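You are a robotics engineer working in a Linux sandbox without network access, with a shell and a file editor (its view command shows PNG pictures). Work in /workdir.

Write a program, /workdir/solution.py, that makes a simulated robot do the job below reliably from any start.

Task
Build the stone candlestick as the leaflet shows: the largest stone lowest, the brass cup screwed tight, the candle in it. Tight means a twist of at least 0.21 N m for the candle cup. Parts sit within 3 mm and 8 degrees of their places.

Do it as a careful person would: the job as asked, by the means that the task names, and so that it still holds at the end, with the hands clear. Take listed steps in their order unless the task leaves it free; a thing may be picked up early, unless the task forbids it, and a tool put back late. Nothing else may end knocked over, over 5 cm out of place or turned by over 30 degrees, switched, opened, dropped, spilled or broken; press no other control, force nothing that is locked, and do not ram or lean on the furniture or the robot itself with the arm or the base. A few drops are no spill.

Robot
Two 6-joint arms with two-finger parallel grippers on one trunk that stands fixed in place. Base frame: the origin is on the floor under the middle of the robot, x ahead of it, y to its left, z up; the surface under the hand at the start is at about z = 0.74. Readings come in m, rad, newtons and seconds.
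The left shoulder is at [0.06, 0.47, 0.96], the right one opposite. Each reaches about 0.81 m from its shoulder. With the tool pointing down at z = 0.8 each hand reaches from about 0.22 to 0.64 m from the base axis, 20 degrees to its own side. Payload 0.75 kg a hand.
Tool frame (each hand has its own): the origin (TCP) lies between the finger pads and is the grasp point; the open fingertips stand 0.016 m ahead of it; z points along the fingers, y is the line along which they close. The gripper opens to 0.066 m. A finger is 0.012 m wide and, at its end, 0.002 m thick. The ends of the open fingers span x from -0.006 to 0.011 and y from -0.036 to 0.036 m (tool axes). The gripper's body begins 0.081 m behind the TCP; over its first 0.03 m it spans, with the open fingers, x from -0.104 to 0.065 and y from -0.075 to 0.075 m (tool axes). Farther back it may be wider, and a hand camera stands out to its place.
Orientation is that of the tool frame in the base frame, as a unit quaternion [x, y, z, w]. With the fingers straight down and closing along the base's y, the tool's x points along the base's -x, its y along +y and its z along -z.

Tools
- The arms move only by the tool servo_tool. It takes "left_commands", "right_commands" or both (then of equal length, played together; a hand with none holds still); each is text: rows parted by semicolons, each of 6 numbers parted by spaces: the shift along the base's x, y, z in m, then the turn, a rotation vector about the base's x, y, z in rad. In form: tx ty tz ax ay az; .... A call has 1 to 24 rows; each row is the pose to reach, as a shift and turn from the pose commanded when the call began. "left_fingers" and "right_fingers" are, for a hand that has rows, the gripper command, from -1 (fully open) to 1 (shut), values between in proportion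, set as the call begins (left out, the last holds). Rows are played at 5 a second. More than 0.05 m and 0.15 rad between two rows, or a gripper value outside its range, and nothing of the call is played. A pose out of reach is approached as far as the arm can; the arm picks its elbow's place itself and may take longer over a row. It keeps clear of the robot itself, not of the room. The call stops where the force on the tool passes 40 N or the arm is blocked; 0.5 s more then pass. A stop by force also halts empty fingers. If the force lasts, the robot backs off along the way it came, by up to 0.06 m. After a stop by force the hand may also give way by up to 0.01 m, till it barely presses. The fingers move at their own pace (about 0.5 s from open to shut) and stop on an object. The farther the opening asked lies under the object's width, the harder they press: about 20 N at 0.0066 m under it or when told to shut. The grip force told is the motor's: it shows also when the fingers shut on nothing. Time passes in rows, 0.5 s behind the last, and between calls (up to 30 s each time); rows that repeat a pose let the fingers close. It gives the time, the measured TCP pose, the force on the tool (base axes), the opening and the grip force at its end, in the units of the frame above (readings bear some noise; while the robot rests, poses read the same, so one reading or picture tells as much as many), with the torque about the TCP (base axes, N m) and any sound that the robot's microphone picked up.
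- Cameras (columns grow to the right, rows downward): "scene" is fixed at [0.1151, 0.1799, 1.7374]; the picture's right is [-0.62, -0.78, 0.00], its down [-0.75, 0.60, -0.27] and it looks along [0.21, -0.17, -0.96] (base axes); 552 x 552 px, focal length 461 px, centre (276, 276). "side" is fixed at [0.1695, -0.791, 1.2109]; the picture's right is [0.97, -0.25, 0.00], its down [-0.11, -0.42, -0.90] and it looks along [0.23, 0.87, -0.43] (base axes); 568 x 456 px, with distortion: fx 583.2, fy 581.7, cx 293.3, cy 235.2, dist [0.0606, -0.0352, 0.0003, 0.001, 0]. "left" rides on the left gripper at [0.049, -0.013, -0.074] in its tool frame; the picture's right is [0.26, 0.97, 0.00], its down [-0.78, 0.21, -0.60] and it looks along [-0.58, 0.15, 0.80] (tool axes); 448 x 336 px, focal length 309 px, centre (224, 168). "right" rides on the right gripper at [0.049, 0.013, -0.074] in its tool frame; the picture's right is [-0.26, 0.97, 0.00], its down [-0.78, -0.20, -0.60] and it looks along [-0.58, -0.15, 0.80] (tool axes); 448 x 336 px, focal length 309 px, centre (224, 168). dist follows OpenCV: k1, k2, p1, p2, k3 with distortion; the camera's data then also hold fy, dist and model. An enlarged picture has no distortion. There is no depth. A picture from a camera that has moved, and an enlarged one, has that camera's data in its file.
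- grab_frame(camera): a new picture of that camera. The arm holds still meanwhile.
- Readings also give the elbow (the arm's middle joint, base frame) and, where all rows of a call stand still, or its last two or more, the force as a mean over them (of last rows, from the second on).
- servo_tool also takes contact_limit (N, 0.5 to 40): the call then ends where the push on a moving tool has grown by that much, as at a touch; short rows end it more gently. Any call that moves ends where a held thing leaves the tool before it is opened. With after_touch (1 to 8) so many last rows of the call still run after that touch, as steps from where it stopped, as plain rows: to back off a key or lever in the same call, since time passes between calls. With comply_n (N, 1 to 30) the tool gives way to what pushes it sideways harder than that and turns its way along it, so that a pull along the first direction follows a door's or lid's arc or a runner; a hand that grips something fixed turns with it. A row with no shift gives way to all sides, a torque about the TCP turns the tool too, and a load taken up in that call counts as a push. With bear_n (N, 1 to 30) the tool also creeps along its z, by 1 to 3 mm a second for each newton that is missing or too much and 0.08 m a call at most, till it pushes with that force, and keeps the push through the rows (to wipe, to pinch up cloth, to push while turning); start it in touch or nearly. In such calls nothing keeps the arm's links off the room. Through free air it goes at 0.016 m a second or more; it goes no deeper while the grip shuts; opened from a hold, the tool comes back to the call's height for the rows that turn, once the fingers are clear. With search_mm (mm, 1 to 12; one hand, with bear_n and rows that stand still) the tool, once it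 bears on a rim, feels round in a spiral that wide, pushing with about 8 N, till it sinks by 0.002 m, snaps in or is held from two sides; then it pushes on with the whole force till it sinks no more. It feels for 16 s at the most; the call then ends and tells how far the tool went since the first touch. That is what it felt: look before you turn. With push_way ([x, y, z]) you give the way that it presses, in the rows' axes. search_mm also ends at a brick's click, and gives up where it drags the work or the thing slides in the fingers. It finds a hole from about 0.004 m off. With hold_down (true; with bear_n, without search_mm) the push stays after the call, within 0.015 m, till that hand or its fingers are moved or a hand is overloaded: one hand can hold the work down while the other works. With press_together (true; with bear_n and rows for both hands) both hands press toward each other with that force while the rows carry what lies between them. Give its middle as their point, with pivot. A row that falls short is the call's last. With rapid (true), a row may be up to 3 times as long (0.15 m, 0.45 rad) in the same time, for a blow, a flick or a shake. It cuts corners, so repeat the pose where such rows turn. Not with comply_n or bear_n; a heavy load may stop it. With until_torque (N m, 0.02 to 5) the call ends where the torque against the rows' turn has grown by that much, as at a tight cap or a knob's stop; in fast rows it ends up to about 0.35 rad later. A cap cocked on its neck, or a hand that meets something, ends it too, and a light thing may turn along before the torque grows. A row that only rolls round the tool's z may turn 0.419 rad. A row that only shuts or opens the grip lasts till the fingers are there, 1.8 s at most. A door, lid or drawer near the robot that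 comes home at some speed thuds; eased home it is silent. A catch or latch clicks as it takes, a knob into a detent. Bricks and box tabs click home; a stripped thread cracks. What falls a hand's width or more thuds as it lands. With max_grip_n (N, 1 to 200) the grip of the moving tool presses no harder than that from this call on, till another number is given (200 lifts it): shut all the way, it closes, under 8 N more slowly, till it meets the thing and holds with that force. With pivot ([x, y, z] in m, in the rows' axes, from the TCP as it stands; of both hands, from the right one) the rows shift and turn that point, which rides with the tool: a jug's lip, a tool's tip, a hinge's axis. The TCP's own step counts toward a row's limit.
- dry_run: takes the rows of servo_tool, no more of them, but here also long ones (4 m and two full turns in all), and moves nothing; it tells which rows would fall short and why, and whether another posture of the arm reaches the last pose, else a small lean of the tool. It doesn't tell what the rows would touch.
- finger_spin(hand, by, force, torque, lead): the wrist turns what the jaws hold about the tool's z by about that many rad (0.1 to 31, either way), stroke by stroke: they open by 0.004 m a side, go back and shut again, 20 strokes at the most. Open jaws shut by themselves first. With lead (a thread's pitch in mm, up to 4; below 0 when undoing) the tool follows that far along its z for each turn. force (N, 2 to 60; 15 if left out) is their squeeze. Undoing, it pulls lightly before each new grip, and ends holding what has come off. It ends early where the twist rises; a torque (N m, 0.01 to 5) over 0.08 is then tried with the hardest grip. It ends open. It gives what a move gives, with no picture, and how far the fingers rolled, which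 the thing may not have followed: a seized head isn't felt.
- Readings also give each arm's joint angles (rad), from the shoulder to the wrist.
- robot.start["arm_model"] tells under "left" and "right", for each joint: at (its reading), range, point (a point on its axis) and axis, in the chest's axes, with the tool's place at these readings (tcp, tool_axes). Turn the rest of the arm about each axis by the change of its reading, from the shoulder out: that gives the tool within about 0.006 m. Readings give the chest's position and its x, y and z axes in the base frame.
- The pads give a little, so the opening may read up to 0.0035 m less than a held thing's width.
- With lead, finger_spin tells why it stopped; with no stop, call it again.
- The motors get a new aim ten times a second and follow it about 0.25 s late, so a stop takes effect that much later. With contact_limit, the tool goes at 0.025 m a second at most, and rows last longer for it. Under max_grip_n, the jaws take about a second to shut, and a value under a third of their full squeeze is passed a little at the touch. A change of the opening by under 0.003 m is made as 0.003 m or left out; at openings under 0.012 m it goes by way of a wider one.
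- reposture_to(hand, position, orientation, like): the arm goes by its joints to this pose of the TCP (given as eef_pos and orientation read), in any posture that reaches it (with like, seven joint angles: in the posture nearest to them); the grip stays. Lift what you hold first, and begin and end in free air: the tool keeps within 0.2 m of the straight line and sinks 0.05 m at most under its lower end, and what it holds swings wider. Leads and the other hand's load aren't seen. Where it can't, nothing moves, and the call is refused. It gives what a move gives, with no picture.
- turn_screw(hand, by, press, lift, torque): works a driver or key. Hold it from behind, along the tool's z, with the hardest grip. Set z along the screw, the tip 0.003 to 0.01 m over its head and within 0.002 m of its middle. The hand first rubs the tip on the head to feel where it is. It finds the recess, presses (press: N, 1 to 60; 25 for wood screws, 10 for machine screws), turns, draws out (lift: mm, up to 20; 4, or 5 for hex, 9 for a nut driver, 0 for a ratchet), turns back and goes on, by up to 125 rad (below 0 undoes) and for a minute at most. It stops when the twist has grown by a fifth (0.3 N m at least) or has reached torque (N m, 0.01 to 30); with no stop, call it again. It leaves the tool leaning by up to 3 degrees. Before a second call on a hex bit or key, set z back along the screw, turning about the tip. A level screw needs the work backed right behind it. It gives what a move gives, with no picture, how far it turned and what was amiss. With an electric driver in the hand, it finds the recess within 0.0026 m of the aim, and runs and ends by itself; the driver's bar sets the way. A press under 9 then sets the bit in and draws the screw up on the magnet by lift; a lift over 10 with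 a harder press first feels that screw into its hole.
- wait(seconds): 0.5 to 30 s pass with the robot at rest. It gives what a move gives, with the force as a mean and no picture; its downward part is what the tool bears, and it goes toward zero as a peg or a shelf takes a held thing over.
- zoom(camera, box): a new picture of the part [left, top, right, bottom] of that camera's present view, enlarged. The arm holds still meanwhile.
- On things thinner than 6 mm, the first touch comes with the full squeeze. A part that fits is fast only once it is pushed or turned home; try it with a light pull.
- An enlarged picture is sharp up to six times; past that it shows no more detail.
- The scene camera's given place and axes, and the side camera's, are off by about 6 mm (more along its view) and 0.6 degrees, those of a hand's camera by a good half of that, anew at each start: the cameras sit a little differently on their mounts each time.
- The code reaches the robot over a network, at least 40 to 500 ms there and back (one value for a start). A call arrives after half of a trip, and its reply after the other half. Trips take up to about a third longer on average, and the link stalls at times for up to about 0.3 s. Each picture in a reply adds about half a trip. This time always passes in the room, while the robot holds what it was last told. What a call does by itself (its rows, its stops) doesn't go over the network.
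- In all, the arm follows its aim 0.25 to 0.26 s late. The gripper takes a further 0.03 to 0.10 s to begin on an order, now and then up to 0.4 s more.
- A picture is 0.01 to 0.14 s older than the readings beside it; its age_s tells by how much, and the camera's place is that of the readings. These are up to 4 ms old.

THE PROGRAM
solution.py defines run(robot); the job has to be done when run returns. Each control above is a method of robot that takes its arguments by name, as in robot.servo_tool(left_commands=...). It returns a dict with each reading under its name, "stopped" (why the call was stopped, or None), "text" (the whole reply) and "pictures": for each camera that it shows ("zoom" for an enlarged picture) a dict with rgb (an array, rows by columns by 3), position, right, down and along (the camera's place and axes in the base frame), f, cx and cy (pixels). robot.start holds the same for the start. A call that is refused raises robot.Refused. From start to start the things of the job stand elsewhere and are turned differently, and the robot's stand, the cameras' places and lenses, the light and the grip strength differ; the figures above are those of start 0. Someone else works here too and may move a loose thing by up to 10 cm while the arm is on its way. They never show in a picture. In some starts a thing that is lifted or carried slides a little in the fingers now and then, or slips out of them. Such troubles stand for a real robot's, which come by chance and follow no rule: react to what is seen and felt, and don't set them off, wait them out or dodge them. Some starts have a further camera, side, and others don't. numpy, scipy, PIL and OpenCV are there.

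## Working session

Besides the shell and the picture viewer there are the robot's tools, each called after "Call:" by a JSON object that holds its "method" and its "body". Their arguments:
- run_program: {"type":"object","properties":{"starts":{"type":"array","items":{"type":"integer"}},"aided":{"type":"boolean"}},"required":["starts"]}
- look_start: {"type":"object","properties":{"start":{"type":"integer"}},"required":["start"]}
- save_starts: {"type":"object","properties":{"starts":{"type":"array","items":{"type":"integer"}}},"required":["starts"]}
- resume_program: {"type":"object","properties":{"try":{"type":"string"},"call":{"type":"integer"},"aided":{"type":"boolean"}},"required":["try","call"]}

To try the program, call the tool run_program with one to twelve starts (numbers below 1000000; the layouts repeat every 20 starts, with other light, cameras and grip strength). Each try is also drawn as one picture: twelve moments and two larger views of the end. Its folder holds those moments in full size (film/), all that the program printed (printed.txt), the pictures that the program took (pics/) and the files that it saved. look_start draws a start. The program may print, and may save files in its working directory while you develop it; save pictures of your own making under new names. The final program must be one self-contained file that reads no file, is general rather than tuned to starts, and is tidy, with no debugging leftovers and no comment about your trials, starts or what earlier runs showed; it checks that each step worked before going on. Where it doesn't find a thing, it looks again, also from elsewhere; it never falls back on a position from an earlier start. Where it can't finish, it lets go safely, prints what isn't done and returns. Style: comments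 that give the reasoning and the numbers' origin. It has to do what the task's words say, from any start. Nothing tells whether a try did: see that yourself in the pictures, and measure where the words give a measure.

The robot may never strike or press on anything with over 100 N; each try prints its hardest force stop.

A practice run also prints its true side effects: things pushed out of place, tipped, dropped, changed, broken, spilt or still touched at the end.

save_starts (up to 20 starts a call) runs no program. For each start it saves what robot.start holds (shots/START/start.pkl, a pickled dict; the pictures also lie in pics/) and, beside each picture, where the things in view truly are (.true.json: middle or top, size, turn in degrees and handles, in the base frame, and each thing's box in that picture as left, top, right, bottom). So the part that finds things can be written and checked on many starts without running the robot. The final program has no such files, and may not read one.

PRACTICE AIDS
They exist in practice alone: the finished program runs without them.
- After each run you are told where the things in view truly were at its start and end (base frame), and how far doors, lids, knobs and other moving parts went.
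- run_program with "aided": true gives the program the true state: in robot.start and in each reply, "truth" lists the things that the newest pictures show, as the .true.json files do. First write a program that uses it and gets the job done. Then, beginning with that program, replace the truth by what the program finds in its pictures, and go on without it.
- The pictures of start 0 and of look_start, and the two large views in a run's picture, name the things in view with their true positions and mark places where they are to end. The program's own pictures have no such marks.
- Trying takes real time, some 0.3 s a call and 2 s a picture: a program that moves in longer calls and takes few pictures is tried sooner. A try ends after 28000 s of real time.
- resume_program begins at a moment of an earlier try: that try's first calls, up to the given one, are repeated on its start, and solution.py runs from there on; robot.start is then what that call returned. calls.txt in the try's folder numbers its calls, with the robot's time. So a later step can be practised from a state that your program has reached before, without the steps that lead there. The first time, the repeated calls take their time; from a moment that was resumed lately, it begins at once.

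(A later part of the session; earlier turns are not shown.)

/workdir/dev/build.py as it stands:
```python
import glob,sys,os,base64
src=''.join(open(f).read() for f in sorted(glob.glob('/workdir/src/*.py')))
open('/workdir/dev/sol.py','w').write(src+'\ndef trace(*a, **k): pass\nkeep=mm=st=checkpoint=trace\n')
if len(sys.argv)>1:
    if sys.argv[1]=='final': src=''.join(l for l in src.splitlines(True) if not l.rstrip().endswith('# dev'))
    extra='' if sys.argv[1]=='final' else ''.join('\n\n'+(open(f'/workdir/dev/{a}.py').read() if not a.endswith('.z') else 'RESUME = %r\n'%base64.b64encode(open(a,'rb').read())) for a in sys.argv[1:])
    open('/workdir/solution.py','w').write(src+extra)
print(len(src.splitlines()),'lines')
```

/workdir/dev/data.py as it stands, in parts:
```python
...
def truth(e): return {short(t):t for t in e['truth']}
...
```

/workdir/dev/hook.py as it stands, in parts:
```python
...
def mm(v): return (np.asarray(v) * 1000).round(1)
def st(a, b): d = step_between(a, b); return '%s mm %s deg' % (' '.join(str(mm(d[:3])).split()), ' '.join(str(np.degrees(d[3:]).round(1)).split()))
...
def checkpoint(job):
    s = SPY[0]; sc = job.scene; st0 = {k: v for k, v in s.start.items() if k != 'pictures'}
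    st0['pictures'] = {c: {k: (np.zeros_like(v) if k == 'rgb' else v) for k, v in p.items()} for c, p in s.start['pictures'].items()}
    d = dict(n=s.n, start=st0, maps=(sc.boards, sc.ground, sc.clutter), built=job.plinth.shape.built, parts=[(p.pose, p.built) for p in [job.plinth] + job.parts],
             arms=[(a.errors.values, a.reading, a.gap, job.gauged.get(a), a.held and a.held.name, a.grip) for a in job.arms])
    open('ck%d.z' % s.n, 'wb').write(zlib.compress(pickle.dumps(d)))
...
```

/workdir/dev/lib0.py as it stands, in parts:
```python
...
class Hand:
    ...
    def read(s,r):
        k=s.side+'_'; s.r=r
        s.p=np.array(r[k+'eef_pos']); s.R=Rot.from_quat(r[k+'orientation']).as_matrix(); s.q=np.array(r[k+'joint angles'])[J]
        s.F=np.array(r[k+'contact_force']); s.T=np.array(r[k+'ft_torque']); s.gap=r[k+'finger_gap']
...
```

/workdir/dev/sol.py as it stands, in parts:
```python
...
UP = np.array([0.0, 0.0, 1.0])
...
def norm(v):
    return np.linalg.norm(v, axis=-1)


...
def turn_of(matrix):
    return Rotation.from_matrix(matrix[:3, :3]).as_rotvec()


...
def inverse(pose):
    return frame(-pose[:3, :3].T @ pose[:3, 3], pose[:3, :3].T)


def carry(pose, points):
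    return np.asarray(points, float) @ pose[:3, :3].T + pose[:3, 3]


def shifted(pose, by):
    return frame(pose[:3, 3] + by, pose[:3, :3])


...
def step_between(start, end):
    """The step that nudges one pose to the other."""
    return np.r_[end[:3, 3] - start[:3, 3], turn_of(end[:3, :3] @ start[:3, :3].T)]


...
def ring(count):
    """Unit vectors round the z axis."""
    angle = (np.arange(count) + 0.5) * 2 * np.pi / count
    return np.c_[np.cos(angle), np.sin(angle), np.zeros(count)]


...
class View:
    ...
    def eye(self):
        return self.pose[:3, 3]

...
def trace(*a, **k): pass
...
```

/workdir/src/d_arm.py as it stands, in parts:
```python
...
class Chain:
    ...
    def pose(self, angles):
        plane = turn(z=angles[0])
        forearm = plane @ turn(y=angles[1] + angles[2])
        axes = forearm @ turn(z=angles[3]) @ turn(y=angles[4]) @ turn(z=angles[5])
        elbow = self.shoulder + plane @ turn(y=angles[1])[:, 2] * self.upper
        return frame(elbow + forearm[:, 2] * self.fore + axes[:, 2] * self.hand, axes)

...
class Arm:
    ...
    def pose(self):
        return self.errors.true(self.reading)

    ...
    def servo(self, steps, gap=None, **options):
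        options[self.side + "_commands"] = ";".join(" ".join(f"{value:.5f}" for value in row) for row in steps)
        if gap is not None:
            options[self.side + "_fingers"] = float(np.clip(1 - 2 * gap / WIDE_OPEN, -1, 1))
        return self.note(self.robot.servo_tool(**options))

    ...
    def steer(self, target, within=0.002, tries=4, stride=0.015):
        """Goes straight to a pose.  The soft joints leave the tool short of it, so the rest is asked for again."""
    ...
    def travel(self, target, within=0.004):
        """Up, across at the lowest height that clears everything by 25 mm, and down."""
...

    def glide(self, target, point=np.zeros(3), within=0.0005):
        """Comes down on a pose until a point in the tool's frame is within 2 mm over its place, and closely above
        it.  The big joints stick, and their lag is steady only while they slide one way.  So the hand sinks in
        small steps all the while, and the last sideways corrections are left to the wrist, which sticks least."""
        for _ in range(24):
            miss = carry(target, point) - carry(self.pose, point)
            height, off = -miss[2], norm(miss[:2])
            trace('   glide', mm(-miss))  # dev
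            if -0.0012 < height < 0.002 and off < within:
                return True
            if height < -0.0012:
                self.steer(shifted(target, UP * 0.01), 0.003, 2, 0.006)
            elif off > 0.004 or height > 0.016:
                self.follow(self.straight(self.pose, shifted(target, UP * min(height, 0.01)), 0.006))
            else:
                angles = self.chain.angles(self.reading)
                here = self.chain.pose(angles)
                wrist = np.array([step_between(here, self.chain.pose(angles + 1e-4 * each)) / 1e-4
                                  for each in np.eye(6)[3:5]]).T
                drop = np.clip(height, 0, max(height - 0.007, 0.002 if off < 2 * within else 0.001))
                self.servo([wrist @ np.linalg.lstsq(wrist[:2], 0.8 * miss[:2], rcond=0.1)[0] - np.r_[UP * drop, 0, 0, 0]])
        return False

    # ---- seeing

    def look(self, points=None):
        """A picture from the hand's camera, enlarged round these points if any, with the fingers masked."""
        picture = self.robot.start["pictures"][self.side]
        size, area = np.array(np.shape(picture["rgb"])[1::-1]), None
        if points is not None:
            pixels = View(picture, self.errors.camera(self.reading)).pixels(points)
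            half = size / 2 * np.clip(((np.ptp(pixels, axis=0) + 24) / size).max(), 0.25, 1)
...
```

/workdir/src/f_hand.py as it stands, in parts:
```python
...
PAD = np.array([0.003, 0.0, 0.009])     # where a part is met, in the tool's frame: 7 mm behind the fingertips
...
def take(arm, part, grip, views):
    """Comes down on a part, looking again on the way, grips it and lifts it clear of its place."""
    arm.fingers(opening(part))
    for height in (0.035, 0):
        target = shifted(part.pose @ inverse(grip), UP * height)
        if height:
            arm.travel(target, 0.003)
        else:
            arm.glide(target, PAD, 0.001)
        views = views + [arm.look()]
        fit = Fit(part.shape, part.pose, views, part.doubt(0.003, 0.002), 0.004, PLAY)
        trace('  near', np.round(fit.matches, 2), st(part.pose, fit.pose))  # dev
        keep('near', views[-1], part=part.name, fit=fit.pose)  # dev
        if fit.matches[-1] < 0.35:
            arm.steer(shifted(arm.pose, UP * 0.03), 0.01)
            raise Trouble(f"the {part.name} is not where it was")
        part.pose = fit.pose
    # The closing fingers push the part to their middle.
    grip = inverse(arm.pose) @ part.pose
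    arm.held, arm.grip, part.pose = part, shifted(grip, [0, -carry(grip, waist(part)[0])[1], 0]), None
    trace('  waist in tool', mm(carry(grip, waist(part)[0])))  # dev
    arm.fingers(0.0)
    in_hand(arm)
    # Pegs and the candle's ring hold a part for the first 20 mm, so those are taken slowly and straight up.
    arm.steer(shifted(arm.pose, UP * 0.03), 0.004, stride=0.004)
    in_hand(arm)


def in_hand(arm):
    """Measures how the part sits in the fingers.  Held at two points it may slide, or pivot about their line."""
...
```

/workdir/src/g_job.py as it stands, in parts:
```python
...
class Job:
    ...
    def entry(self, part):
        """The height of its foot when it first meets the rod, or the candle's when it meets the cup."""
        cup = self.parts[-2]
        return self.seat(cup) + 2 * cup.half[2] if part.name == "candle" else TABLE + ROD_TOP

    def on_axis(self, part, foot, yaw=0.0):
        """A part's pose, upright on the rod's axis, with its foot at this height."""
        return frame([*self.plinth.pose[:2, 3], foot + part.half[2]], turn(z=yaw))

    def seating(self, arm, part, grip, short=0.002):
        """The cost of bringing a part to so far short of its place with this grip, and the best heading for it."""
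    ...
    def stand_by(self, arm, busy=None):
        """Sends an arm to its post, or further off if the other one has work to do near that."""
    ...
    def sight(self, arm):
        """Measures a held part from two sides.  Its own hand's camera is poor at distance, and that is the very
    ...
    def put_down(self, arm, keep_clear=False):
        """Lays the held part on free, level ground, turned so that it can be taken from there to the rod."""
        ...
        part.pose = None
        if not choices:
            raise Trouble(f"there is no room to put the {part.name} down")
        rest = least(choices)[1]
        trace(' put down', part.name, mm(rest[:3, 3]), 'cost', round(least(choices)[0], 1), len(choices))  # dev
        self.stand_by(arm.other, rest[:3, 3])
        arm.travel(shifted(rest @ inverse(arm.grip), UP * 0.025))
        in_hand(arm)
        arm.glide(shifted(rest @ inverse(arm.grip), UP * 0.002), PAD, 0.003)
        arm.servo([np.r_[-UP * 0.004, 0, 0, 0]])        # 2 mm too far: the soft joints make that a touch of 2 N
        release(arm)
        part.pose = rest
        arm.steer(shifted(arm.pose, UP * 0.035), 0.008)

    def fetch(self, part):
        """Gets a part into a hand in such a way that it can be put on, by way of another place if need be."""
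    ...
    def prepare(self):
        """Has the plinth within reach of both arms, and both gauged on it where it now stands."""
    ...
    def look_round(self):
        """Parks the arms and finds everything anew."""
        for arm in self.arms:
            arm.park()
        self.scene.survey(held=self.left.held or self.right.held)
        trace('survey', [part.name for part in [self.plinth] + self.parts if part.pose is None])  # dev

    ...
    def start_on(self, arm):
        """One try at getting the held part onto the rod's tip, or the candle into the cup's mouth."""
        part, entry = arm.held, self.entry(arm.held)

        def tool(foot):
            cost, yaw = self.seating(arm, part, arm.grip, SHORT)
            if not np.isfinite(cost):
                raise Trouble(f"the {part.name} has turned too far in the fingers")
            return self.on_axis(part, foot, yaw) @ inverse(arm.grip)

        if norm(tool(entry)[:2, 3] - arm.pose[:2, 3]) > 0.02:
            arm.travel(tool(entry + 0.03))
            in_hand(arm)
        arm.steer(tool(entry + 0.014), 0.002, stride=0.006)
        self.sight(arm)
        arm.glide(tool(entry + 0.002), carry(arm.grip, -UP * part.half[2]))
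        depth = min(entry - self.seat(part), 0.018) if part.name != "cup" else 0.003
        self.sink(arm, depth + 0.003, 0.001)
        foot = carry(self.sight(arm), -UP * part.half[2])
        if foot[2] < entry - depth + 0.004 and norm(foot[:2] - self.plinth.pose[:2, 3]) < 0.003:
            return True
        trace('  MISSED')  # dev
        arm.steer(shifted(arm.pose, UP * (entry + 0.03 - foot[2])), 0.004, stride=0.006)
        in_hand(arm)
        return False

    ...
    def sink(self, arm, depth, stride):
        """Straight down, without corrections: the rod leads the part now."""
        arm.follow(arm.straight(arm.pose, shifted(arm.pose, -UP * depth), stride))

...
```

```bash
cd /workdir && python3 - <<'EOF'
p='src/d_arm.py'; s=open(p).read()
a=s.index("    def glide(self"); b=s.index("    # ---- seeing")
s=s[:a]+'''    def rates(self):
        """The tool's step for a turn of each joint, as columns."""
        angles = self.chain.angles(self.reading)
        here = self.chain.pose(angles)
        return np.array([step_between(here, self.chain.pose(angles + 1e-5 * each)) / 1e-5 for each in np.eye(6)]).T

    def land(self, target, point=np.zeros(3), within=0.0007, tries=3):
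        """Comes down on a pose so that a point in the tool's frame is where it should be, sideways to a fraction
        of a millimetre.  The joints stick, so small corrections get lost; but their lag repeats to 0.5 mm when a
        move does.  So the same loop, 40 mm up, a little aside and down, is made again with the last miss taken off."""
        for _ in range(tries):
            miss = step_between(self.pose, target)
            miss[:3] += np.cross(turn_of(self.pose @ inverse(self.pose)), point)
            aside, top = self.rates() @ [0.012, 0, 0, 0.03, 0, 0.03], miss + np.r_[UP * 0.04, 0, 0, 0]
            count = int(max(norm((top + aside)[:3]) / 0.02, norm((top + aside)[3:]) / 0.08)) + 1
            self.servo([(top + aside) * share for share in np.linspace(0, 1, count + 1)[1:]]
                       + [miss + (top - miss) * share + aside * max(2 * share - 1, 0)
                          for share in (0.9, 0.7, 0.5, 0.3, 0.15, 0.05, 0)])
            off = carry(self.pose, point) - carry(target, point)
            trace('   land', mm(off))  # dev
            if norm(off[:2]) < within and abs(off[2]) < 0.003:
                return True
        return False

    def settle(self, target):
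        """The last millimetres down to a pose, in steps that are too short to overshoot much."""
        for _ in range(4):
            height = self.pose[2, 3] - target[2, 3]
            if height > 0.001:
                self.servo([np.r_[-UP * min(height, 0.004) * share, 0, 0, 0] for share in (0.5, 1)])

    def wiggle(self, depth, radius, count=24, period=6):
        """Down by depth while the wrist leads the tool round small circles.  That finds a hole that is narrowly
        missed, and frees a part that cants on the rod."""
        wrist = self.rates()[:, 3:5]
        shares = np.arange(1, count + 1) / count
        radii = radius * np.clip(np.minimum(shares / 0.3, (1 - shares) / 0.12), 0, 1)
        circles = ring(period)[np.arange(count) % period, :2] * radii[:, None]
        return self.servo(circles @ np.linalg.pinv(wrist[:2], 0.1).T @ wrist.T - np.outer(shares, np.r_[UP * depth, 0, 0, 0]))

'''.replace("            miss[:3] += np.cross(turn_of(self.pose @ inverse(self.pose)), point)\n","")+s[b:]
open(p,'w').write(s)
p='src/f_hand.py'; s=open(p).read()
s=s.replace('''        if height:
            arm.travel(target, 0.003)
        else:
            arm.glide(target, PAD, 0.001)
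''','''        if height:
            arm.travel(target, 0.006)
        else:
            arm.land(shifted(target, UP * 0.003), PAD, 0.0012)
            arm.settle(target)
''')
open(p,'w').write(s)
p='src/g_job.py'; s=open(p).read()
s=s.replace('''        arm.glide(shifted(rest @ inverse(arm.grip), UP * 0.002), PAD, 0.003)
        arm.servo([np.r_[-UP * 0.004, 0, 0, 0]])        # 2 mm too far: the soft joints make that a touch of 2 N
''','''        arm.steer(shifted(rest @ inverse(arm.grip), UP * 0.006), 0.004, 2, 0.008)
        # 2 mm too far: the soft joints make that a touch of 2 N.
        self.sink(arm, (arm.pose @ arm.grip)[2, 3] - rest[2, 3] + 0.002, 0.003)
''')
s=s.replace("arm.glide(tool(entry + 0.002), carry(arm.grip, -UP * part.half[2]))","arm.land(tool(entry + 0.004), carry(arm.grip, -UP * part.half[2]))")
open(p,'w').write(s)
EOF
cat > dev/x6.py <<'EOF'
import os
def main(job):
    N = int(os.getcwd().split('start')[-1]); rng = np.random.default_rng(N); job.look_round(); job.prepare(); checkpoint(job)
    part = job.parts[{4: 0, 5: 0, 14: 0, 3: 1, 8: 2, 12: 4, 15: 3, 16: 2, 2: 5, 9: 6, 6: 4, 0: 1}.get(N % 20, 0)]
    job.parts.remove(part); job.parts.insert(0, part); S = job.robot; L = []; t0 = time.time(); k = int(rng.integers(4)); entry = job.entry(part); arm = None
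    while time.time() - t0 < 900 and len(L) < 20:
        if arm is None: arm = job.fetch(part); job.stand_by(arm.other); far = True; g0 = arm.grip
        cost, yaw = job.seating(arm, part, arm.grip, .09)
        if not np.isfinite(cost) or norm(step_between(g0, arm.grip)[3:]) > .3 or norm(step_between(g0, arm.grip)[:3]) > .006:
            arm.steer(shifted(arm.pose, UP * .03), .01); job.put_down(arm); arm = None; continue
        tool = lambda f, o=0: shifted(job.on_axis(part, f, yaw) @ inverse(arm.grip), o); foot = lambda: carry(arm.grip, -UP * part.half[2])
        where = lambda: carry(arm.pose, foot()) - job.on_axis(part, entry - part.half[2])[:3, 3]
        if far: arm.travel(tool(entry + .03), .008); far = False
        arm.land(tool(entry + .012), foot(), tries=1); job.sight(arm)
        k += 1; mode = k % 4; o = ring(36)[rng.integers(36)] * rng.choice([0, .001, .002])
        arm.land(tool(entry + .004, o), foot(), tries=2); w0 = where(); g = arm.grip; h0 = arm.pose; ws = []; d = w0[2] + .018
        if mode == 0: r = arm.wiggle(d, 0)
        elif mode == 1: r = arm.wiggle(d, .002)
        elif mode == 2: r = arm.wiggle(d / 2, .0035, 24, 8); ws.append(where()); r = arm.wiggle(d / 2, .0035, 24, 8)
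        else: r = arm.wiggle(d / 2, .002, 24, 5); ws.append(where()); r = arm.wiggle(d / 2, .002, 24, 5)
        w1 = where(); tr = np.array(S.truth.get(part.name, {}).get('centre', [0, 0, 0])); in_hand(arm); w2 = where()
        sl = step_between(g, arm.grip); more = None
        if w2[2] > -.012 and norm(sl[3:]) < .2: arm.wiggle(.003, .003, 24, 8); in_hand(arm); more = mm(where())
        L.append((part.name, mode, o, w0, w1, w2, sl, more)); pickle.dump(L, open('log.pkl', 'wb'))
        trace('TRIAL', part.name, 'mode', mode, 'hover', mm(h0[:3, :3].T @ (w0 * [1, 1, 0]))[:2], mm(w0[2]), 'mid', mm([w[2] for w in ws]), 'hand', mm(w1[2]), 'foot', mm(w2), 'slip', st(g, arm.grip), 'more', more)
        arm.wiggle(-(.03 - where()[2]), .0015, 12); arm.steer(shifted(arm.pose, UP * max(.015 - where()[2], 0)), .006); in_hand(arm)
EOF
python3 dev/build.py hook x6
```

```text
1518 lines
```

Call:
{"method": "run_program", "body": {"starts": [4,5,14,3,8,12,15,16,2,9,6,0]}}

```text
start 4: the program ran to its end; ended at 312 s after 166 calls; force stops 0; side effects: cairn grey is still touched; picture: runs/017_start4/film.png
truly, at the start (base frame, m): slate plinth middle [0.465, -0.063, 0.816], turned -89.0 degrees; drilled stone middle [0.455, 0.1, 0.76], turned 43.0 degrees; drilled stone middle [0.42, 0.309, 0.759], turned 12.0 degrees; drilled stone middle [0.339, -0.177, 0.75], turned 163.0 degrees; drilled stone middle [0.32, 0.122, 0.757], turned -95.0 degrees; drilled stone middle [0.394, 0.178, 0.757], turned -10.0 degrees; wooden collar middle [0.364, -0.278, 0.761], turned 94.0 degrees; drip dish middle [0.449, -0.278, 0.76], turned 94.0 degrees; candle middle [0.459, -0.362, 0.798], turned 94.0 degrees; candle cup middle [0.369, -0.368, 0.765],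 turned 94.0 degrees; stone board middle [0.399, 0.212, 0.744], turned -71.0 degrees; fittings board middle [0.411, -0.32, 0.752], turned -86.0 degrees; leaflet middle [0.742, -0.097, 0.873], turned -86.0 degrees
truly, at the end (base frame, m): slate plinth middle [0.383, -0.039, 0.816], turned -91.0 degrees; drilled stone middle [0.386, -0.046, 0.94], turned -34.0 degrees; drilled stone middle [0.42, 0.309, 0.759], turned 12.0 degrees; drilled stone middle [0.339, -0.177, 0.75], turned 163.0 degrees; drilled stone middle [0.32, 0.122, 0.757], turned -95.0 degrees; drilled stone middle [0.394, 0.178, 0.757], turned -10.0 degrees; wooden collar middle [0.364, -0.278, 0.761], turned 94.0 degrees; drip dish middle [0.449, -0.278, 0.76], turned 94.0 degrees; candle middle [0.459, -0.362, 0.798], turned 94.0 degrees; candle cup middle [0.369, -0.368, 0.765], turned 94.0 degrees; stone board middle [0.399, 0.212, 0.744], turned -71.0 degrees; fittings board middle [0.411, -0.32, 0.752], turned -86.0 degrees; leaflet middle [0.742, -0.097, 0.873], turned -86.0 degrees
<run_path>.Trouble: there is no room to put the grey stone down

start 5: the program ran to its end; ended at 560 s after 301 calls; force stops 0; side effects: cairn grey is still touched; picture: runs/017_start5/film.png
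truly, at the start (base frame, m): slate plinth middle [0.456, -0.006, 0.816], turned -53.0 degrees; drilled stone middle [0.489, 0.214, 0.752], turned -103.0 degrees; drilled stone middle [0.317, 0.441, 0.759], turned 57.0 degrees; drilled stone middle [0.337, 0.22, 0.758], turned 161.0 degrees; drilled stone middle [0.284, 0.001, 0.749], turned 102.0 degrees; drilled stone middle [0.384, 0.289, 0.757], turned -121.0 degrees; wooden collar middle [0.323, -0.167, 0.761], turned 84.0 degrees; drip dish middle [0.407, -0.181, 0.76], turned 84.0 degrees; candle middle [0.404, -0.266, 0.798], turned 84.0 degrees; candle cup middle [0.36, -0.237, 0.765], turned -25.0 degrees; fittings board middle [0.363, -0.217, 0.752], turned -96.0 degrees; stone board middle [0.345, 0.325, 0.744], turned -99.0 degrees; leaflet middle [0.719, 0.085, 0.873], turned -84.0 degrees
truly, at the end (base frame, m): slate plinth middle [0.374, -0.033, 0.816], turned -53.0 degrees; drilled stone middle [0.379, -0.041, 0.939], turned -55.0 degrees; drilled stone middle [0.317, 0.441, 0.759], turned 57.0 degrees; drilled stone middle [0.337, 0.22, 0.758], turned 161.0 degrees; drilled stone middle [0.548, 0.351, 0.749], turned 165.0 degrees; drilled stone middle [0.384, 0.289, 0.757], turned -121.0 degrees; wooden collar middle [0.323, -0.167, 0.761], turned 84.0 degrees; drip dish middle [0.407, -0.181, 0.76], turned 84.0 degrees; candle middle [0.404, -0.266, 0.798], turned 84.0 degrees; candle cup middle [0.36, -0.237, 0.765], turned -25.0 degrees; fittings board middle [0.363, -0.217, 0.752], turned -96.0 degrees; leaflet middle [0.719, 0.085, 0.873], turned -84.0 degrees; stone board middle [0.345, 0.325, 0.744], turned -99.0 degrees
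<run_path>.Trouble: there is no room to put the grey stone down

start 14: the program ran to its end; ended at 492 s after 261 calls; force stops 0; side effects: none; picture: runs/017_start14/film.png
truly, at the start (base frame, m): slate plinth middle [0.485, 0.002, 0.816], turned 56.0 degrees; drilled stone middle [0.512, 0.167, 0.76], turned -110.0 degrees; drilled stone middle [0.47, 0.342, 0.759], turned -4.0 degrees; drilled stone middle [0.376, 0.161, 0.758], turned 173.0 degrees; drilled stone middle [0.321, 0.317, 0.757], turned -58.0 degrees; drilled stone middle [0.473, 0.255, 0.757], turned 17.0 degrees; wooden collar middle [0.421, -0.231, 0.761], turned 94.0 degrees; drip dish middle [0.506, -0.231, 0.76], turned 94.0 degrees; candle middle [0.517, -0.315, 0.798], turned 94.0 degrees; candle cup middle [0.442, -0.284, 0.765], turned 80.0 degrees; stone board middle [0.423, 0.254, 0.744], turned -87.0 degrees; fittings board middle [0.469, -0.273, 0.752], turned -86.0 degrees
truly, at the end (base frame, m): slate plinth middle [0.383, -0.03, 0.816], turned 58.0 degrees; drilled stone middle [0.502, 0.081, 0.752], turned -94.0 degrees; drilled stone middle [0.47, 0.342, 0.759], turned -4.0 degrees; drilled stone middle [0.367, 0.242, 0.758], turned 175.0 degrees; drilled stone middle [0.321, 0.317, 0.757], turned -58.0 degrees; drilled stone middle [0.473, 0.255, 0.757], turned 17.0 degrees; wooden collar middle [0.421, -0.231, 0.761], turned 94.0 degrees; drip dish middle [0.506, -0.231, 0.76], turned 94.0 degrees; candle middle [0.517, -0.315, 0.798], turned 94.0 degrees; candle cup middle [0.442, -0.284, 0.765], turned 80.0 degrees; stone board middle [0.423, 0.254, 0.744], turned -87.0 degrees; leaflet middle [0.837, -0.033, 0.873], turned -100.0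 degrees; fittings board middle [0.469, -0.273, 0.752], turned -86.0 degrees
<run_path>.Trouble: the grey stone is not in the fingers

start 3: the program ran to its end; ended at 809 s after 446 calls; force stops 0; side effects: cairn white is still touched; picture: runs/017_start3/film.png
truly, at the start (base frame, m): slate plinth middle [0.476, -0.011, 0.816], turned 1.0 degrees; drilled stone middle [0.477, 0.128, 0.76], turned 108.0 degrees; drilled stone middle [0.363, 0.384, 0.757], turned 95.0 degrees; drilled stone middle [0.534, 0.228, 0.758], turned 14.0 degrees; drilled stone middle [0.333, 0.039, 0.749], turned 50.0 degrees; drilled stone middle [0.455, 0.259, 0.757], turned -16.0 degrees; wooden collar middle [0.38, -0.222, 0.761], turned 88.0 degrees; drip dish middle [0.465, -0.231, 0.76], turned 88.0 degrees; candle middle [0.466, -0.316, 0.798], turned 88.0 degrees; candle cup middle [0.37, -0.273, 0.765], turned -114.0 degrees; stone board middle [0.443, 0.249, 0.744], turned -88.0 degrees; fittings board middle [0.423, -0.269, 0.752], turned -92.0 degrees
truly, at the end (base frame, m): slate plinth middle [0.36, -0.038, 0.816], turned -2.0 degrees; drilled stone middle [0.477, 0.128, 0.76], turned 108.0 degrees; drilled stone middle [0.358, -0.036, 0.913], turned -62.0 degrees; drilled stone middle [0.534, 0.228, 0.758], turned 14.0 degrees; drilled stone middle [0.355, 0.157, 0.757], turned 179.0 degrees; drilled stone middle [0.455, 0.259, 0.757], turned -16.0 degrees; wooden collar middle [0.38, -0.222, 0.761], turned 88.0 degrees; drip dish middle [0.465, -0.231, 0.76], turned 88.0 degrees; candle middle [0.466, -0.316, 0.798], turned 88.0 degrees; candle cup middle [0.37, -0.273, 0.765], turned -114.0 degrees; fittings board middle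 [0.423, -0.269, 0.752], turned -92.0 degrees; stone board middle [0.443, 0.249, 0.744], turned -88.0 degrees; leaflet middle [0.753, -0.07, 0.873], turned -92.0 degrees
done 446 1265

start 8: the program ran to its end; ended at 373 s after 199 calls; force stops 0; side effects: cairn red is still touched; picture: runs/017_start8/film.png
truly, at the start (base frame, m): slate plinth middle [0.464, -0.079, 0.816], turned 35.0 degrees; drilled stone middle [0.316, 0.087, 0.758], turned -168.0 degrees; drilled stone middle [0.398, 0.351, 0.759], turned 179.0 degrees; drilled stone middle [0.509, 0.13, 0.758], turned 144.0 degrees; drilled stone middle [0.305, 0.353, 0.757], turned -78.0 degrees; drilled stone middle [0.407, 0.194, 0.757], turned 6.0 degrees; wooden collar middle [0.365, -0.277, 0.761], turned 91.0 degrees; drip dish middle [0.45, -0.281, 0.76], turned 91.0 degrees; candle middle [0.457, -0.366, 0.798], turned 91.0 degrees; candle cup middle [0.355, -0.355, 0.765], turned -131.0 degrees; fittings board middle [0.411, -0.321, 0.752], turned -89.0 degrees; stone board middle [0.392, 0.23, 0.744], turned -86.0 degrees
truly, at the end (base frame, m): slate plinth middle [0.388, -0.03, 0.816], turned 37.0 degrees; drilled stone middle [0.316, 0.087, 0.758], turned -168.0 degrees; drilled stone middle [0.398, 0.351, 0.759], turned 179.0 degrees; drilled stone middle [0.385, -0.03, 0.939], turned 127.0 degrees; drilled stone middle [0.305, 0.353, 0.757], turned -78.0 degrees; drilled stone middle [0.407, 0.194, 0.757], turned 6.0 degrees; wooden collar middle [0.365, -0.277, 0.761], turned 91.0 degrees; drip dish middle [0.45, -0.281, 0.76], turned 91.0 degrees; candle middle [0.457, -0.366, 0.798], turned 91.0 degrees; candle cup middle [0.355, -0.355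, 0.765], turned -131.0 degrees; stone board middle [0.392, 0.23, 0.744], turned -86.0 degrees; leaflet middle [0.718, -0.043, 0.873], turned -90.0 degrees; fittings board middle [0.411, -0.321, 0.752], turned -89.0 degrees
<run_path>.Trouble: there is no room to put the red stone down

start 12: the program ran to its end; ended at 297 s after 160 calls; force stops 0; side effects: cairn black is still touched; picture: runs/017_start12/film.png
truly, at the start (base frame, m): slate plinth middle [0.447, -0.111, 0.816], turned -99.0 degrees; drilled stone middle [0.522, 0.084, 0.757], turned -79.0 degrees; drilled stone middle [0.427, 0.281, 0.759], turned -1.0 degrees; drilled stone middle [0.298, 0.305, 0.758], turned -28.0 degrees; drilled stone middle [0.412, 0.402, 0.749], turned -39.0 degrees; drilled stone middle [0.353, 0.196, 0.757], turned -91.0 degrees; wooden collar middle [0.375, -0.269, 0.761], turned 83.0 degrees; drip dish middle [0.459, -0.283, 0.76], turned 83.0 degrees; candle middle [0.454, -0.368, 0.798], turned 83.0 degrees; candle cup middle [0.377, -0.346, 0.765], turned -147.0 degrees; fittings board middle [0.415, -0.318, 0.752], turned -97.0 degrees; stone board middle [0.385, 0.191, 0.744], turned -84.0 degrees
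truly, at the end (base frame, m): slate plinth middle [0.384, -0.041, 0.816], turned -99.0 degrees; drilled stone middle [0.522, 0.084, 0.757], turned -79.0 degrees; drilled stone middle [0.427, 0.281, 0.759], turned -1.0 degrees; drilled stone middle [0.298, 0.305, 0.758], turned -28.0 degrees; drilled stone middle [0.412, 0.402, 0.749], turned -39.0 degrees; drilled stone middle [0.387, -0.047, 0.896], turned -52.0 degrees; wooden collar middle [0.375, -0.269, 0.761], turned 83.0 degrees; drip dish middle [0.459, -0.283, 0.76], turned 83.0 degrees; candle middle [0.454, -0.368, 0.798], turned 83.0 degrees; candle cup middle [0.377, -0.346, 0.765], turned -147.0 degrees; stone board middle [0.385, 0.191, 0.744], turned -84.0 degrees; fittings board middle [0.415, -0.318, 0.752], turned -97.0 degrees; leaflet middle [0.719, -0.017, 0.873], turned -78.0 degrees
<run_path>.Trouble: the black stone does not sit in the fingers as it should

start 15: the program ran to its end; ended at 70 s after 41 calls; force stops 0; side effects: none; picture: runs/017_start15/film.png
truly, at the start (base frame, m): slate plinth middle [0.474, -0.005, 0.816], turned 97.0 degrees; drilled stone middle [0.517, 0.137, 0.752], turned 116.0 degrees; drilled stone middle [0.392, 0.362, 0.757], turned 145.0 degrees; drilled stone middle [0.316, 0.023, 0.75], turned 0.0 degrees; drilled stone middle [0.292, 0.161, 0.757], turned -81.0 degrees; drilled stone middle [0.394, 0.223, 0.757], turned 11.0 degrees; wooden collar middle [0.317, -0.265, 0.761], turned 91.0 degrees; drip dish middle [0.403, -0.269, 0.76], turned 91.0 degrees; candle middle [0.409, -0.354, 0.798], turned 91.0 degrees; candle cup middle [0.319, -0.355, 0.765], turned 91.0 degrees; stone board middle [0.344, 0.227,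 0.744], turned -93.0 degrees; fittings board middle [0.363, -0.31, 0.752], turned -89.0 degrees; leaflet middle [0.724, -0.045, 0.873], turned -81.0 degrees
truly, at the end (base frame, m): slate plinth middle [0.474, -0.005, 0.816], turned 97.0 degrees; drilled stone middle [0.517, 0.137, 0.752], turned 116.0 degrees; drilled stone middle [0.392, 0.362, 0.757], turned 145.0 degrees; drilled stone middle [0.237, 0.022, 0.75], turned -3.0 degrees; drilled stone middle [0.292, 0.161, 0.757], turned -81.0 degrees; drilled stone middle [0.394, 0.223, 0.757], turned 11.0 degrees; wooden collar middle [0.317, -0.265, 0.761], turned 91.0 degrees; drip dish middle [0.403, -0.269, 0.76], turned 91.0 degrees; candle middle [0.409, -0.354, 0.798], turned 91.0 degrees; candle cup middle [0.319, -0.355, 0.765], turned 91.0 degrees; stone board middle [0.344, 0.227, 0.744], turned -93.0 degrees; leaflet middle [0.724, -0.045, 0.873], turned -81.0 degrees; fittings board middle [0.363, -0.31, 0.752], turned -89.0 degrees
<run_path>.Trouble: the red stone is not where it was

start 16: the program ran to its end; ended at 823 s after 395 calls; force stops 0; side effects: cairn red is still touched; picture: runs/017_start16/film.png
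truly, at the start (base frame, m): slate plinth middle [0.526, 0.001, 0.816], turned 43.0 degrees; drilled stone middle [0.44, 0.168, 0.76], turned -25.0 degrees; drilled stone middle [0.389, 0.377, 0.759], turned 45.0 degrees; drilled stone middle [0.301, 0.144, 0.758], turned -95.0 degrees; drilled stone middle [0.344, 0.058, 0.749], turned -61.0 degrees; drilled stone middle [0.416, 0.266, 0.757], turned 8.0 degrees; wooden collar middle [0.361, -0.229, 0.761], turned 98.0 degrees; drip dish middle [0.446, -0.222, 0.76], turned 98.0 degrees; candle middle [0.463, -0.305, 0.798], turned 98.0 degrees; candle cup middle [0.374, -0.319, 0.765], turned 98.0 degrees; stone board middle [0.366, 0.272, 0.744], turned -96.0 degrees; fittings board middle [0.412, -0.267, 0.752], turned -82.0 degrees
truly, at the end (base frame, m): slate plinth middle [0.417, -0.044, 0.816], turned 57.0 degrees; drilled stone middle [0.44, 0.168, 0.76], turned -25.0 degrees; drilled stone middle [0.389, 0.377, 0.759], turned 45.0 degrees; drilled stone middle [0.413, -0.041, 0.913], turned 123.0 degrees; drilled stone middle [0.344, 0.058, 0.749], turned -61.0 degrees; drilled stone middle [0.416, 0.266, 0.757], turned 8.0 degrees; wooden collar middle [0.361, -0.229, 0.761], turned 98.0 degrees; drip dish middle [0.446, -0.222, 0.76], turned 98.0 degrees; candle middle [0.463, -0.305, 0.798], turned 98.0 degrees; candle cup middle [0.374, -0.319, 0.765], turned 98.0 degrees; fittings board middle [0.412, -0.267, 0.752], turned -82.0 degrees; leaflet middle [0.737, -0.047, 0.873], turned -89.0 degrees; stone board middle [0.366, 0.272, 0.744], turned -96.0 degrees
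done 395 1185

start 2: the program ran to its end; ended at 965 s after 515 calls; force stops 0; side effects: none; picture: runs/017_start2/film.png
truly, at the start (base frame, m): slate plinth middle [0.497, 0.041, 0.816], turned -98.0 degrees; drilled stone middle [0.523, 0.215, 0.76], turned 178.0 degrees; drilled stone middle [0.416, 0.4, 0.759], turned 6.0 degrees; drilled stone middle [0.299, 0.01, 0.75], turned -170.0 degrees; drilled stone middle [0.286, 0.347, 0.757], turned -69.0 degrees; drilled stone middle [0.36, 0.27, 0.757], turned 143.0 degrees; wooden collar middle [0.374, -0.17, 0.761], turned 86.0 degrees; drip dish middle [0.458, -0.18, 0.76], turned 86.0 degrees; candle middle [0.457, -0.265, 0.798], turned 86.0 degrees; candle cup middle [0.368, -0.259, 0.765], turned 86.0 degrees; fittings board middle [0.415, -0.218, 0.752], turned -94.0 degrees; stone board middle [0.386, 0.305, 0.744], turned -77.0 degrees
truly, at the end (base frame, m): slate plinth middle [0.35, -0.049, 0.816], turned -87.0 degrees; drilled stone middle [0.522, 0.215, 0.76], turned 178.0 degrees; drilled stone middle [0.416, 0.4, 0.759], turned 6.0 degrees; drilled stone middle [0.52, -0.372, 0.75], turned -121.0 degrees; drilled stone middle [0.285, 0.348, 0.757], turned -69.0 degrees; drilled stone middle [0.359, 0.271, 0.757], turned 143.0 degrees; wooden collar middle [0.611, 0.002, 0.745], turned 118.0 degrees; drip dish middle [0.456, -0.183, 0.76], turned 87.0 degrees; candle middle [0.457, -0.268, 0.798], turned 87.0 degrees; candle cup middle [0.367, -0.263, 0.765], turned 87.0 degrees; leaflet middle [0.799, 0.046, 0.873], turned -109.0 degrees; fittings board middle [0.414, -0.221, 0.752], turned -93.0 degrees; stone board middle [0.385, 0.305, 0.744], turned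 -77.0 degrees
done 515 1319

start 9: the program ran to its end; ended at 491 s after 274 calls; force stops 0; side effects: cairn dish is still touched; picture: runs/017_start9/film.png
truly, at the start (base frame, m): slate plinth middle [0.498, 0.006, 0.816], turned 33.0 degrees; drilled stone middle [0.321, 0.068, 0.752], turned 133.0 degrees; drilled stone middle [0.468, 0.409, 0.759], turned -16.0 degrees; drilled stone middle [0.297, -0.049, 0.75], turned -116.0 degrees; drilled stone middle [0.432, 0.176, 0.752], turned -70.0 degrees; drilled stone middle [0.419, 0.332, 0.757], turned -120.0 degrees; wooden collar middle [0.373, -0.165, 0.761], turned 92.0 degrees; drip dish middle [0.459, -0.167, 0.76], turned 92.0 degrees; candle middle [0.467, -0.251, 0.798], turned 92.0 degrees; candle cup middle [0.377, -0.255, 0.765], turned 92.0 degrees; fittings board middle [0.42, -0.208, 0.752], turned -88.0 degrees; stone board middle [0.404, 0.333, 0.744], turned -99.0 degrees
truly, at the end (base frame, m): slate plinth middle [0.363, -0.018, 0.816], turned 38.0 degrees; drilled stone middle [0.549, 0.272, 0.752], turned -160.0 degrees; drilled stone middle [0.468, 0.409, 0.759], turned -16.0 degrees; drilled stone middle [0.551, -0.314, 0.75], turned -115.0 degrees; drilled stone middle [0.432, 0.176, 0.752], turned -70.0 degrees; drilled stone middle [0.419, 0.332, 0.757], turned -120.0 degrees; wooden collar middle [0.369, -0.17, 0.761], turned 93.0 degrees; drip dish middle [0.362, -0.021, 0.943], turned 132.0 degrees; candle middle [0.463, -0.256, 0.798], turned 93.0 degrees; candle cup middle [0.373, -0.26, 0.765], turned 93.0 degrees; fittings board middle [0.416, -0.213, 0.752], turned -87.0 degrees; stone board middle [0.404, 0.333, 0.744], turned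 -99.0 degrees; leaflet middle [0.766, 0.044, 0.873], turned -102.0 degrees
<run_path>.Trouble: there is no room to put the drip dish down

start 6: the program ran to its end; ended at 540 s after 296 calls; force stops 1, the hardest at 40 N; side effects: cairn left is still touched; cairn black is still touched; picture: runs/017_start6/film.png
truly, at the start (base frame, m): slate plinth middle [0.526, -0.085, 0.816], turned -151.0 degrees; drilled stone middle [0.536, 0.078, 0.752], turned -144.0 degrees; drilled stone middle [0.424, 0.312, 0.759], turned -1.0 degrees; drilled stone middle [0.362, -0.07, 0.75], turned 42.0 degrees; drilled stone middle [0.278, 0.212, 0.757], turned 103.0 degrees; drilled stone middle [0.432, 0.226, 0.757], turned 20.0 degrees; wooden collar middle [0.374, -0.286, 0.761], turned 88.0 degrees; drip dish middle [0.459, -0.294, 0.76], turned 88.0 degrees; candle middle [0.461, -0.379, 0.798], turned 88.0 degrees; candle cup middle [0.359, -0.352, 0.765], turned -121.0 degrees; stone board middle [0.382, 0.221, 0.744], turned -84.0 degrees; fittings board middle [0.417, -0.332, 0.752], turned -92.0 degrees
truly, at the end (base frame, m): slate plinth middle [0.382, -0.038, 0.816], turned -161.0 degrees; drilled stone middle [0.537, 0.077, 0.752], turned -145.0 degrees; drilled stone middle [0.427, 0.303, 0.759], turned 2.0 degrees; drilled stone middle [0.554, -0.376, 0.75], turned 57.0 degrees; drilled stone middle [0.286, 0.196, 0.757], turned 106.0 degrees; drilled stone middle [0.431, 0.13, 0.798], turned 15.0 degrees; wooden collar middle [0.374, -0.286, 0.761], turned 88.0 degrees; drip dish middle [0.459, -0.294, 0.76], turned 88.0 degrees; candle middle [0.461, -0.379, 0.798], turned 88.0 degrees; candle cup middle [0.359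, -0.352, 0.765], turned -121.0 degrees; stone board middle [0.39, 0.21, 0.744], turned -81.0 degrees; fittings board middle [0.417, -0.332, 0.752], turned -92.0 degrees; leaflet middle [0.773, -0.051, 0.873], turned -83.0 degrees; towel middle [0.651, 0.491, 0.761], its own corners [[0.757, 0.515, 0.758], [0.757, 0.43, 0.749], [0.607, 0.519, 0.742], [0.56, 0.625, 0.743]], 26% lying open
<run_path>.Trouble: the left hand met something on its way

start 0: the program ran to its end; ended at 637 s after 371 calls; force stops 0; side effects: cairn white is still touched; picture: runs/017_start0/film.png
truly, at the start (base frame, m): slate plinth middle [0.498, -0.064, 0.816], turned -120.0 degrees; drilled stone middle [0.33, -0.087, 0.752], turned -84.0 degrees; drilled stone middle [0.465, 0.346, 0.759], turned -20.0 degrees; drilled stone middle [0.533, 0.113, 0.756], turned 60.0 degrees; drilled stone middle [0.334, 0.308, 0.757], turned 22.0 degrees; drilled stone middle [0.465, 0.223, 0.757], turned 12.0 degrees; wooden collar middle [0.352, -0.284, 0.761], turned 94.0 degrees; drip dish middle [0.437, -0.284, 0.76], turned 94.0 degrees; candle middle [0.447, -0.368, 0.798], turned 94.0 degrees; candle cup middle [0.374, -0.338, 0.765], turned 157.0 degrees; fittings board middle [0.4, -0.326, 0.752], turned -86.0 degrees; stone board middle [0.415, 0.226, 0.744], turned -92.0 degrees; leaflet middle [0.721, -0.006, 0.873], turned -86.0 degrees
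truly, at the end (base frame, m): slate plinth middle [0.402, -0.027, 0.816], turned -126.0 degrees; drilled stone middle [0.557, -0.317, 0.752], turned -120.0 degrees; drilled stone middle [0.405, -0.038, 0.933], turned -61.0 degrees; drilled stone middle [0.533, 0.113, 0.756], turned 60.0 degrees; drilled stone middle [0.334, 0.308, 0.757], turned 22.0 degrees; drilled stone middle [0.465, 0.223, 0.757], turned 12.0 degrees; wooden collar middle [0.352, -0.284, 0.761], turned 94.0 degrees; drip dish middle [0.437, -0.284, 0.76], turned 94.0 degrees; candle middle [0.447, -0.368, 0.798], turned 94.0 degrees; candle cup middle [0.374, -0.338, 0.765], turned 157.0 degrees; stone board middle [0.415, 0.226, 0.744], turned -92.0 degrees; leaflet middle [0.721, -0.006, 0.873], turned -86.0 degrees; fittings board middle [0.4, -0.326, 0.752], turned -86.0 degrees
<run_path>.Trouble: there is no room to put the white stone down
```

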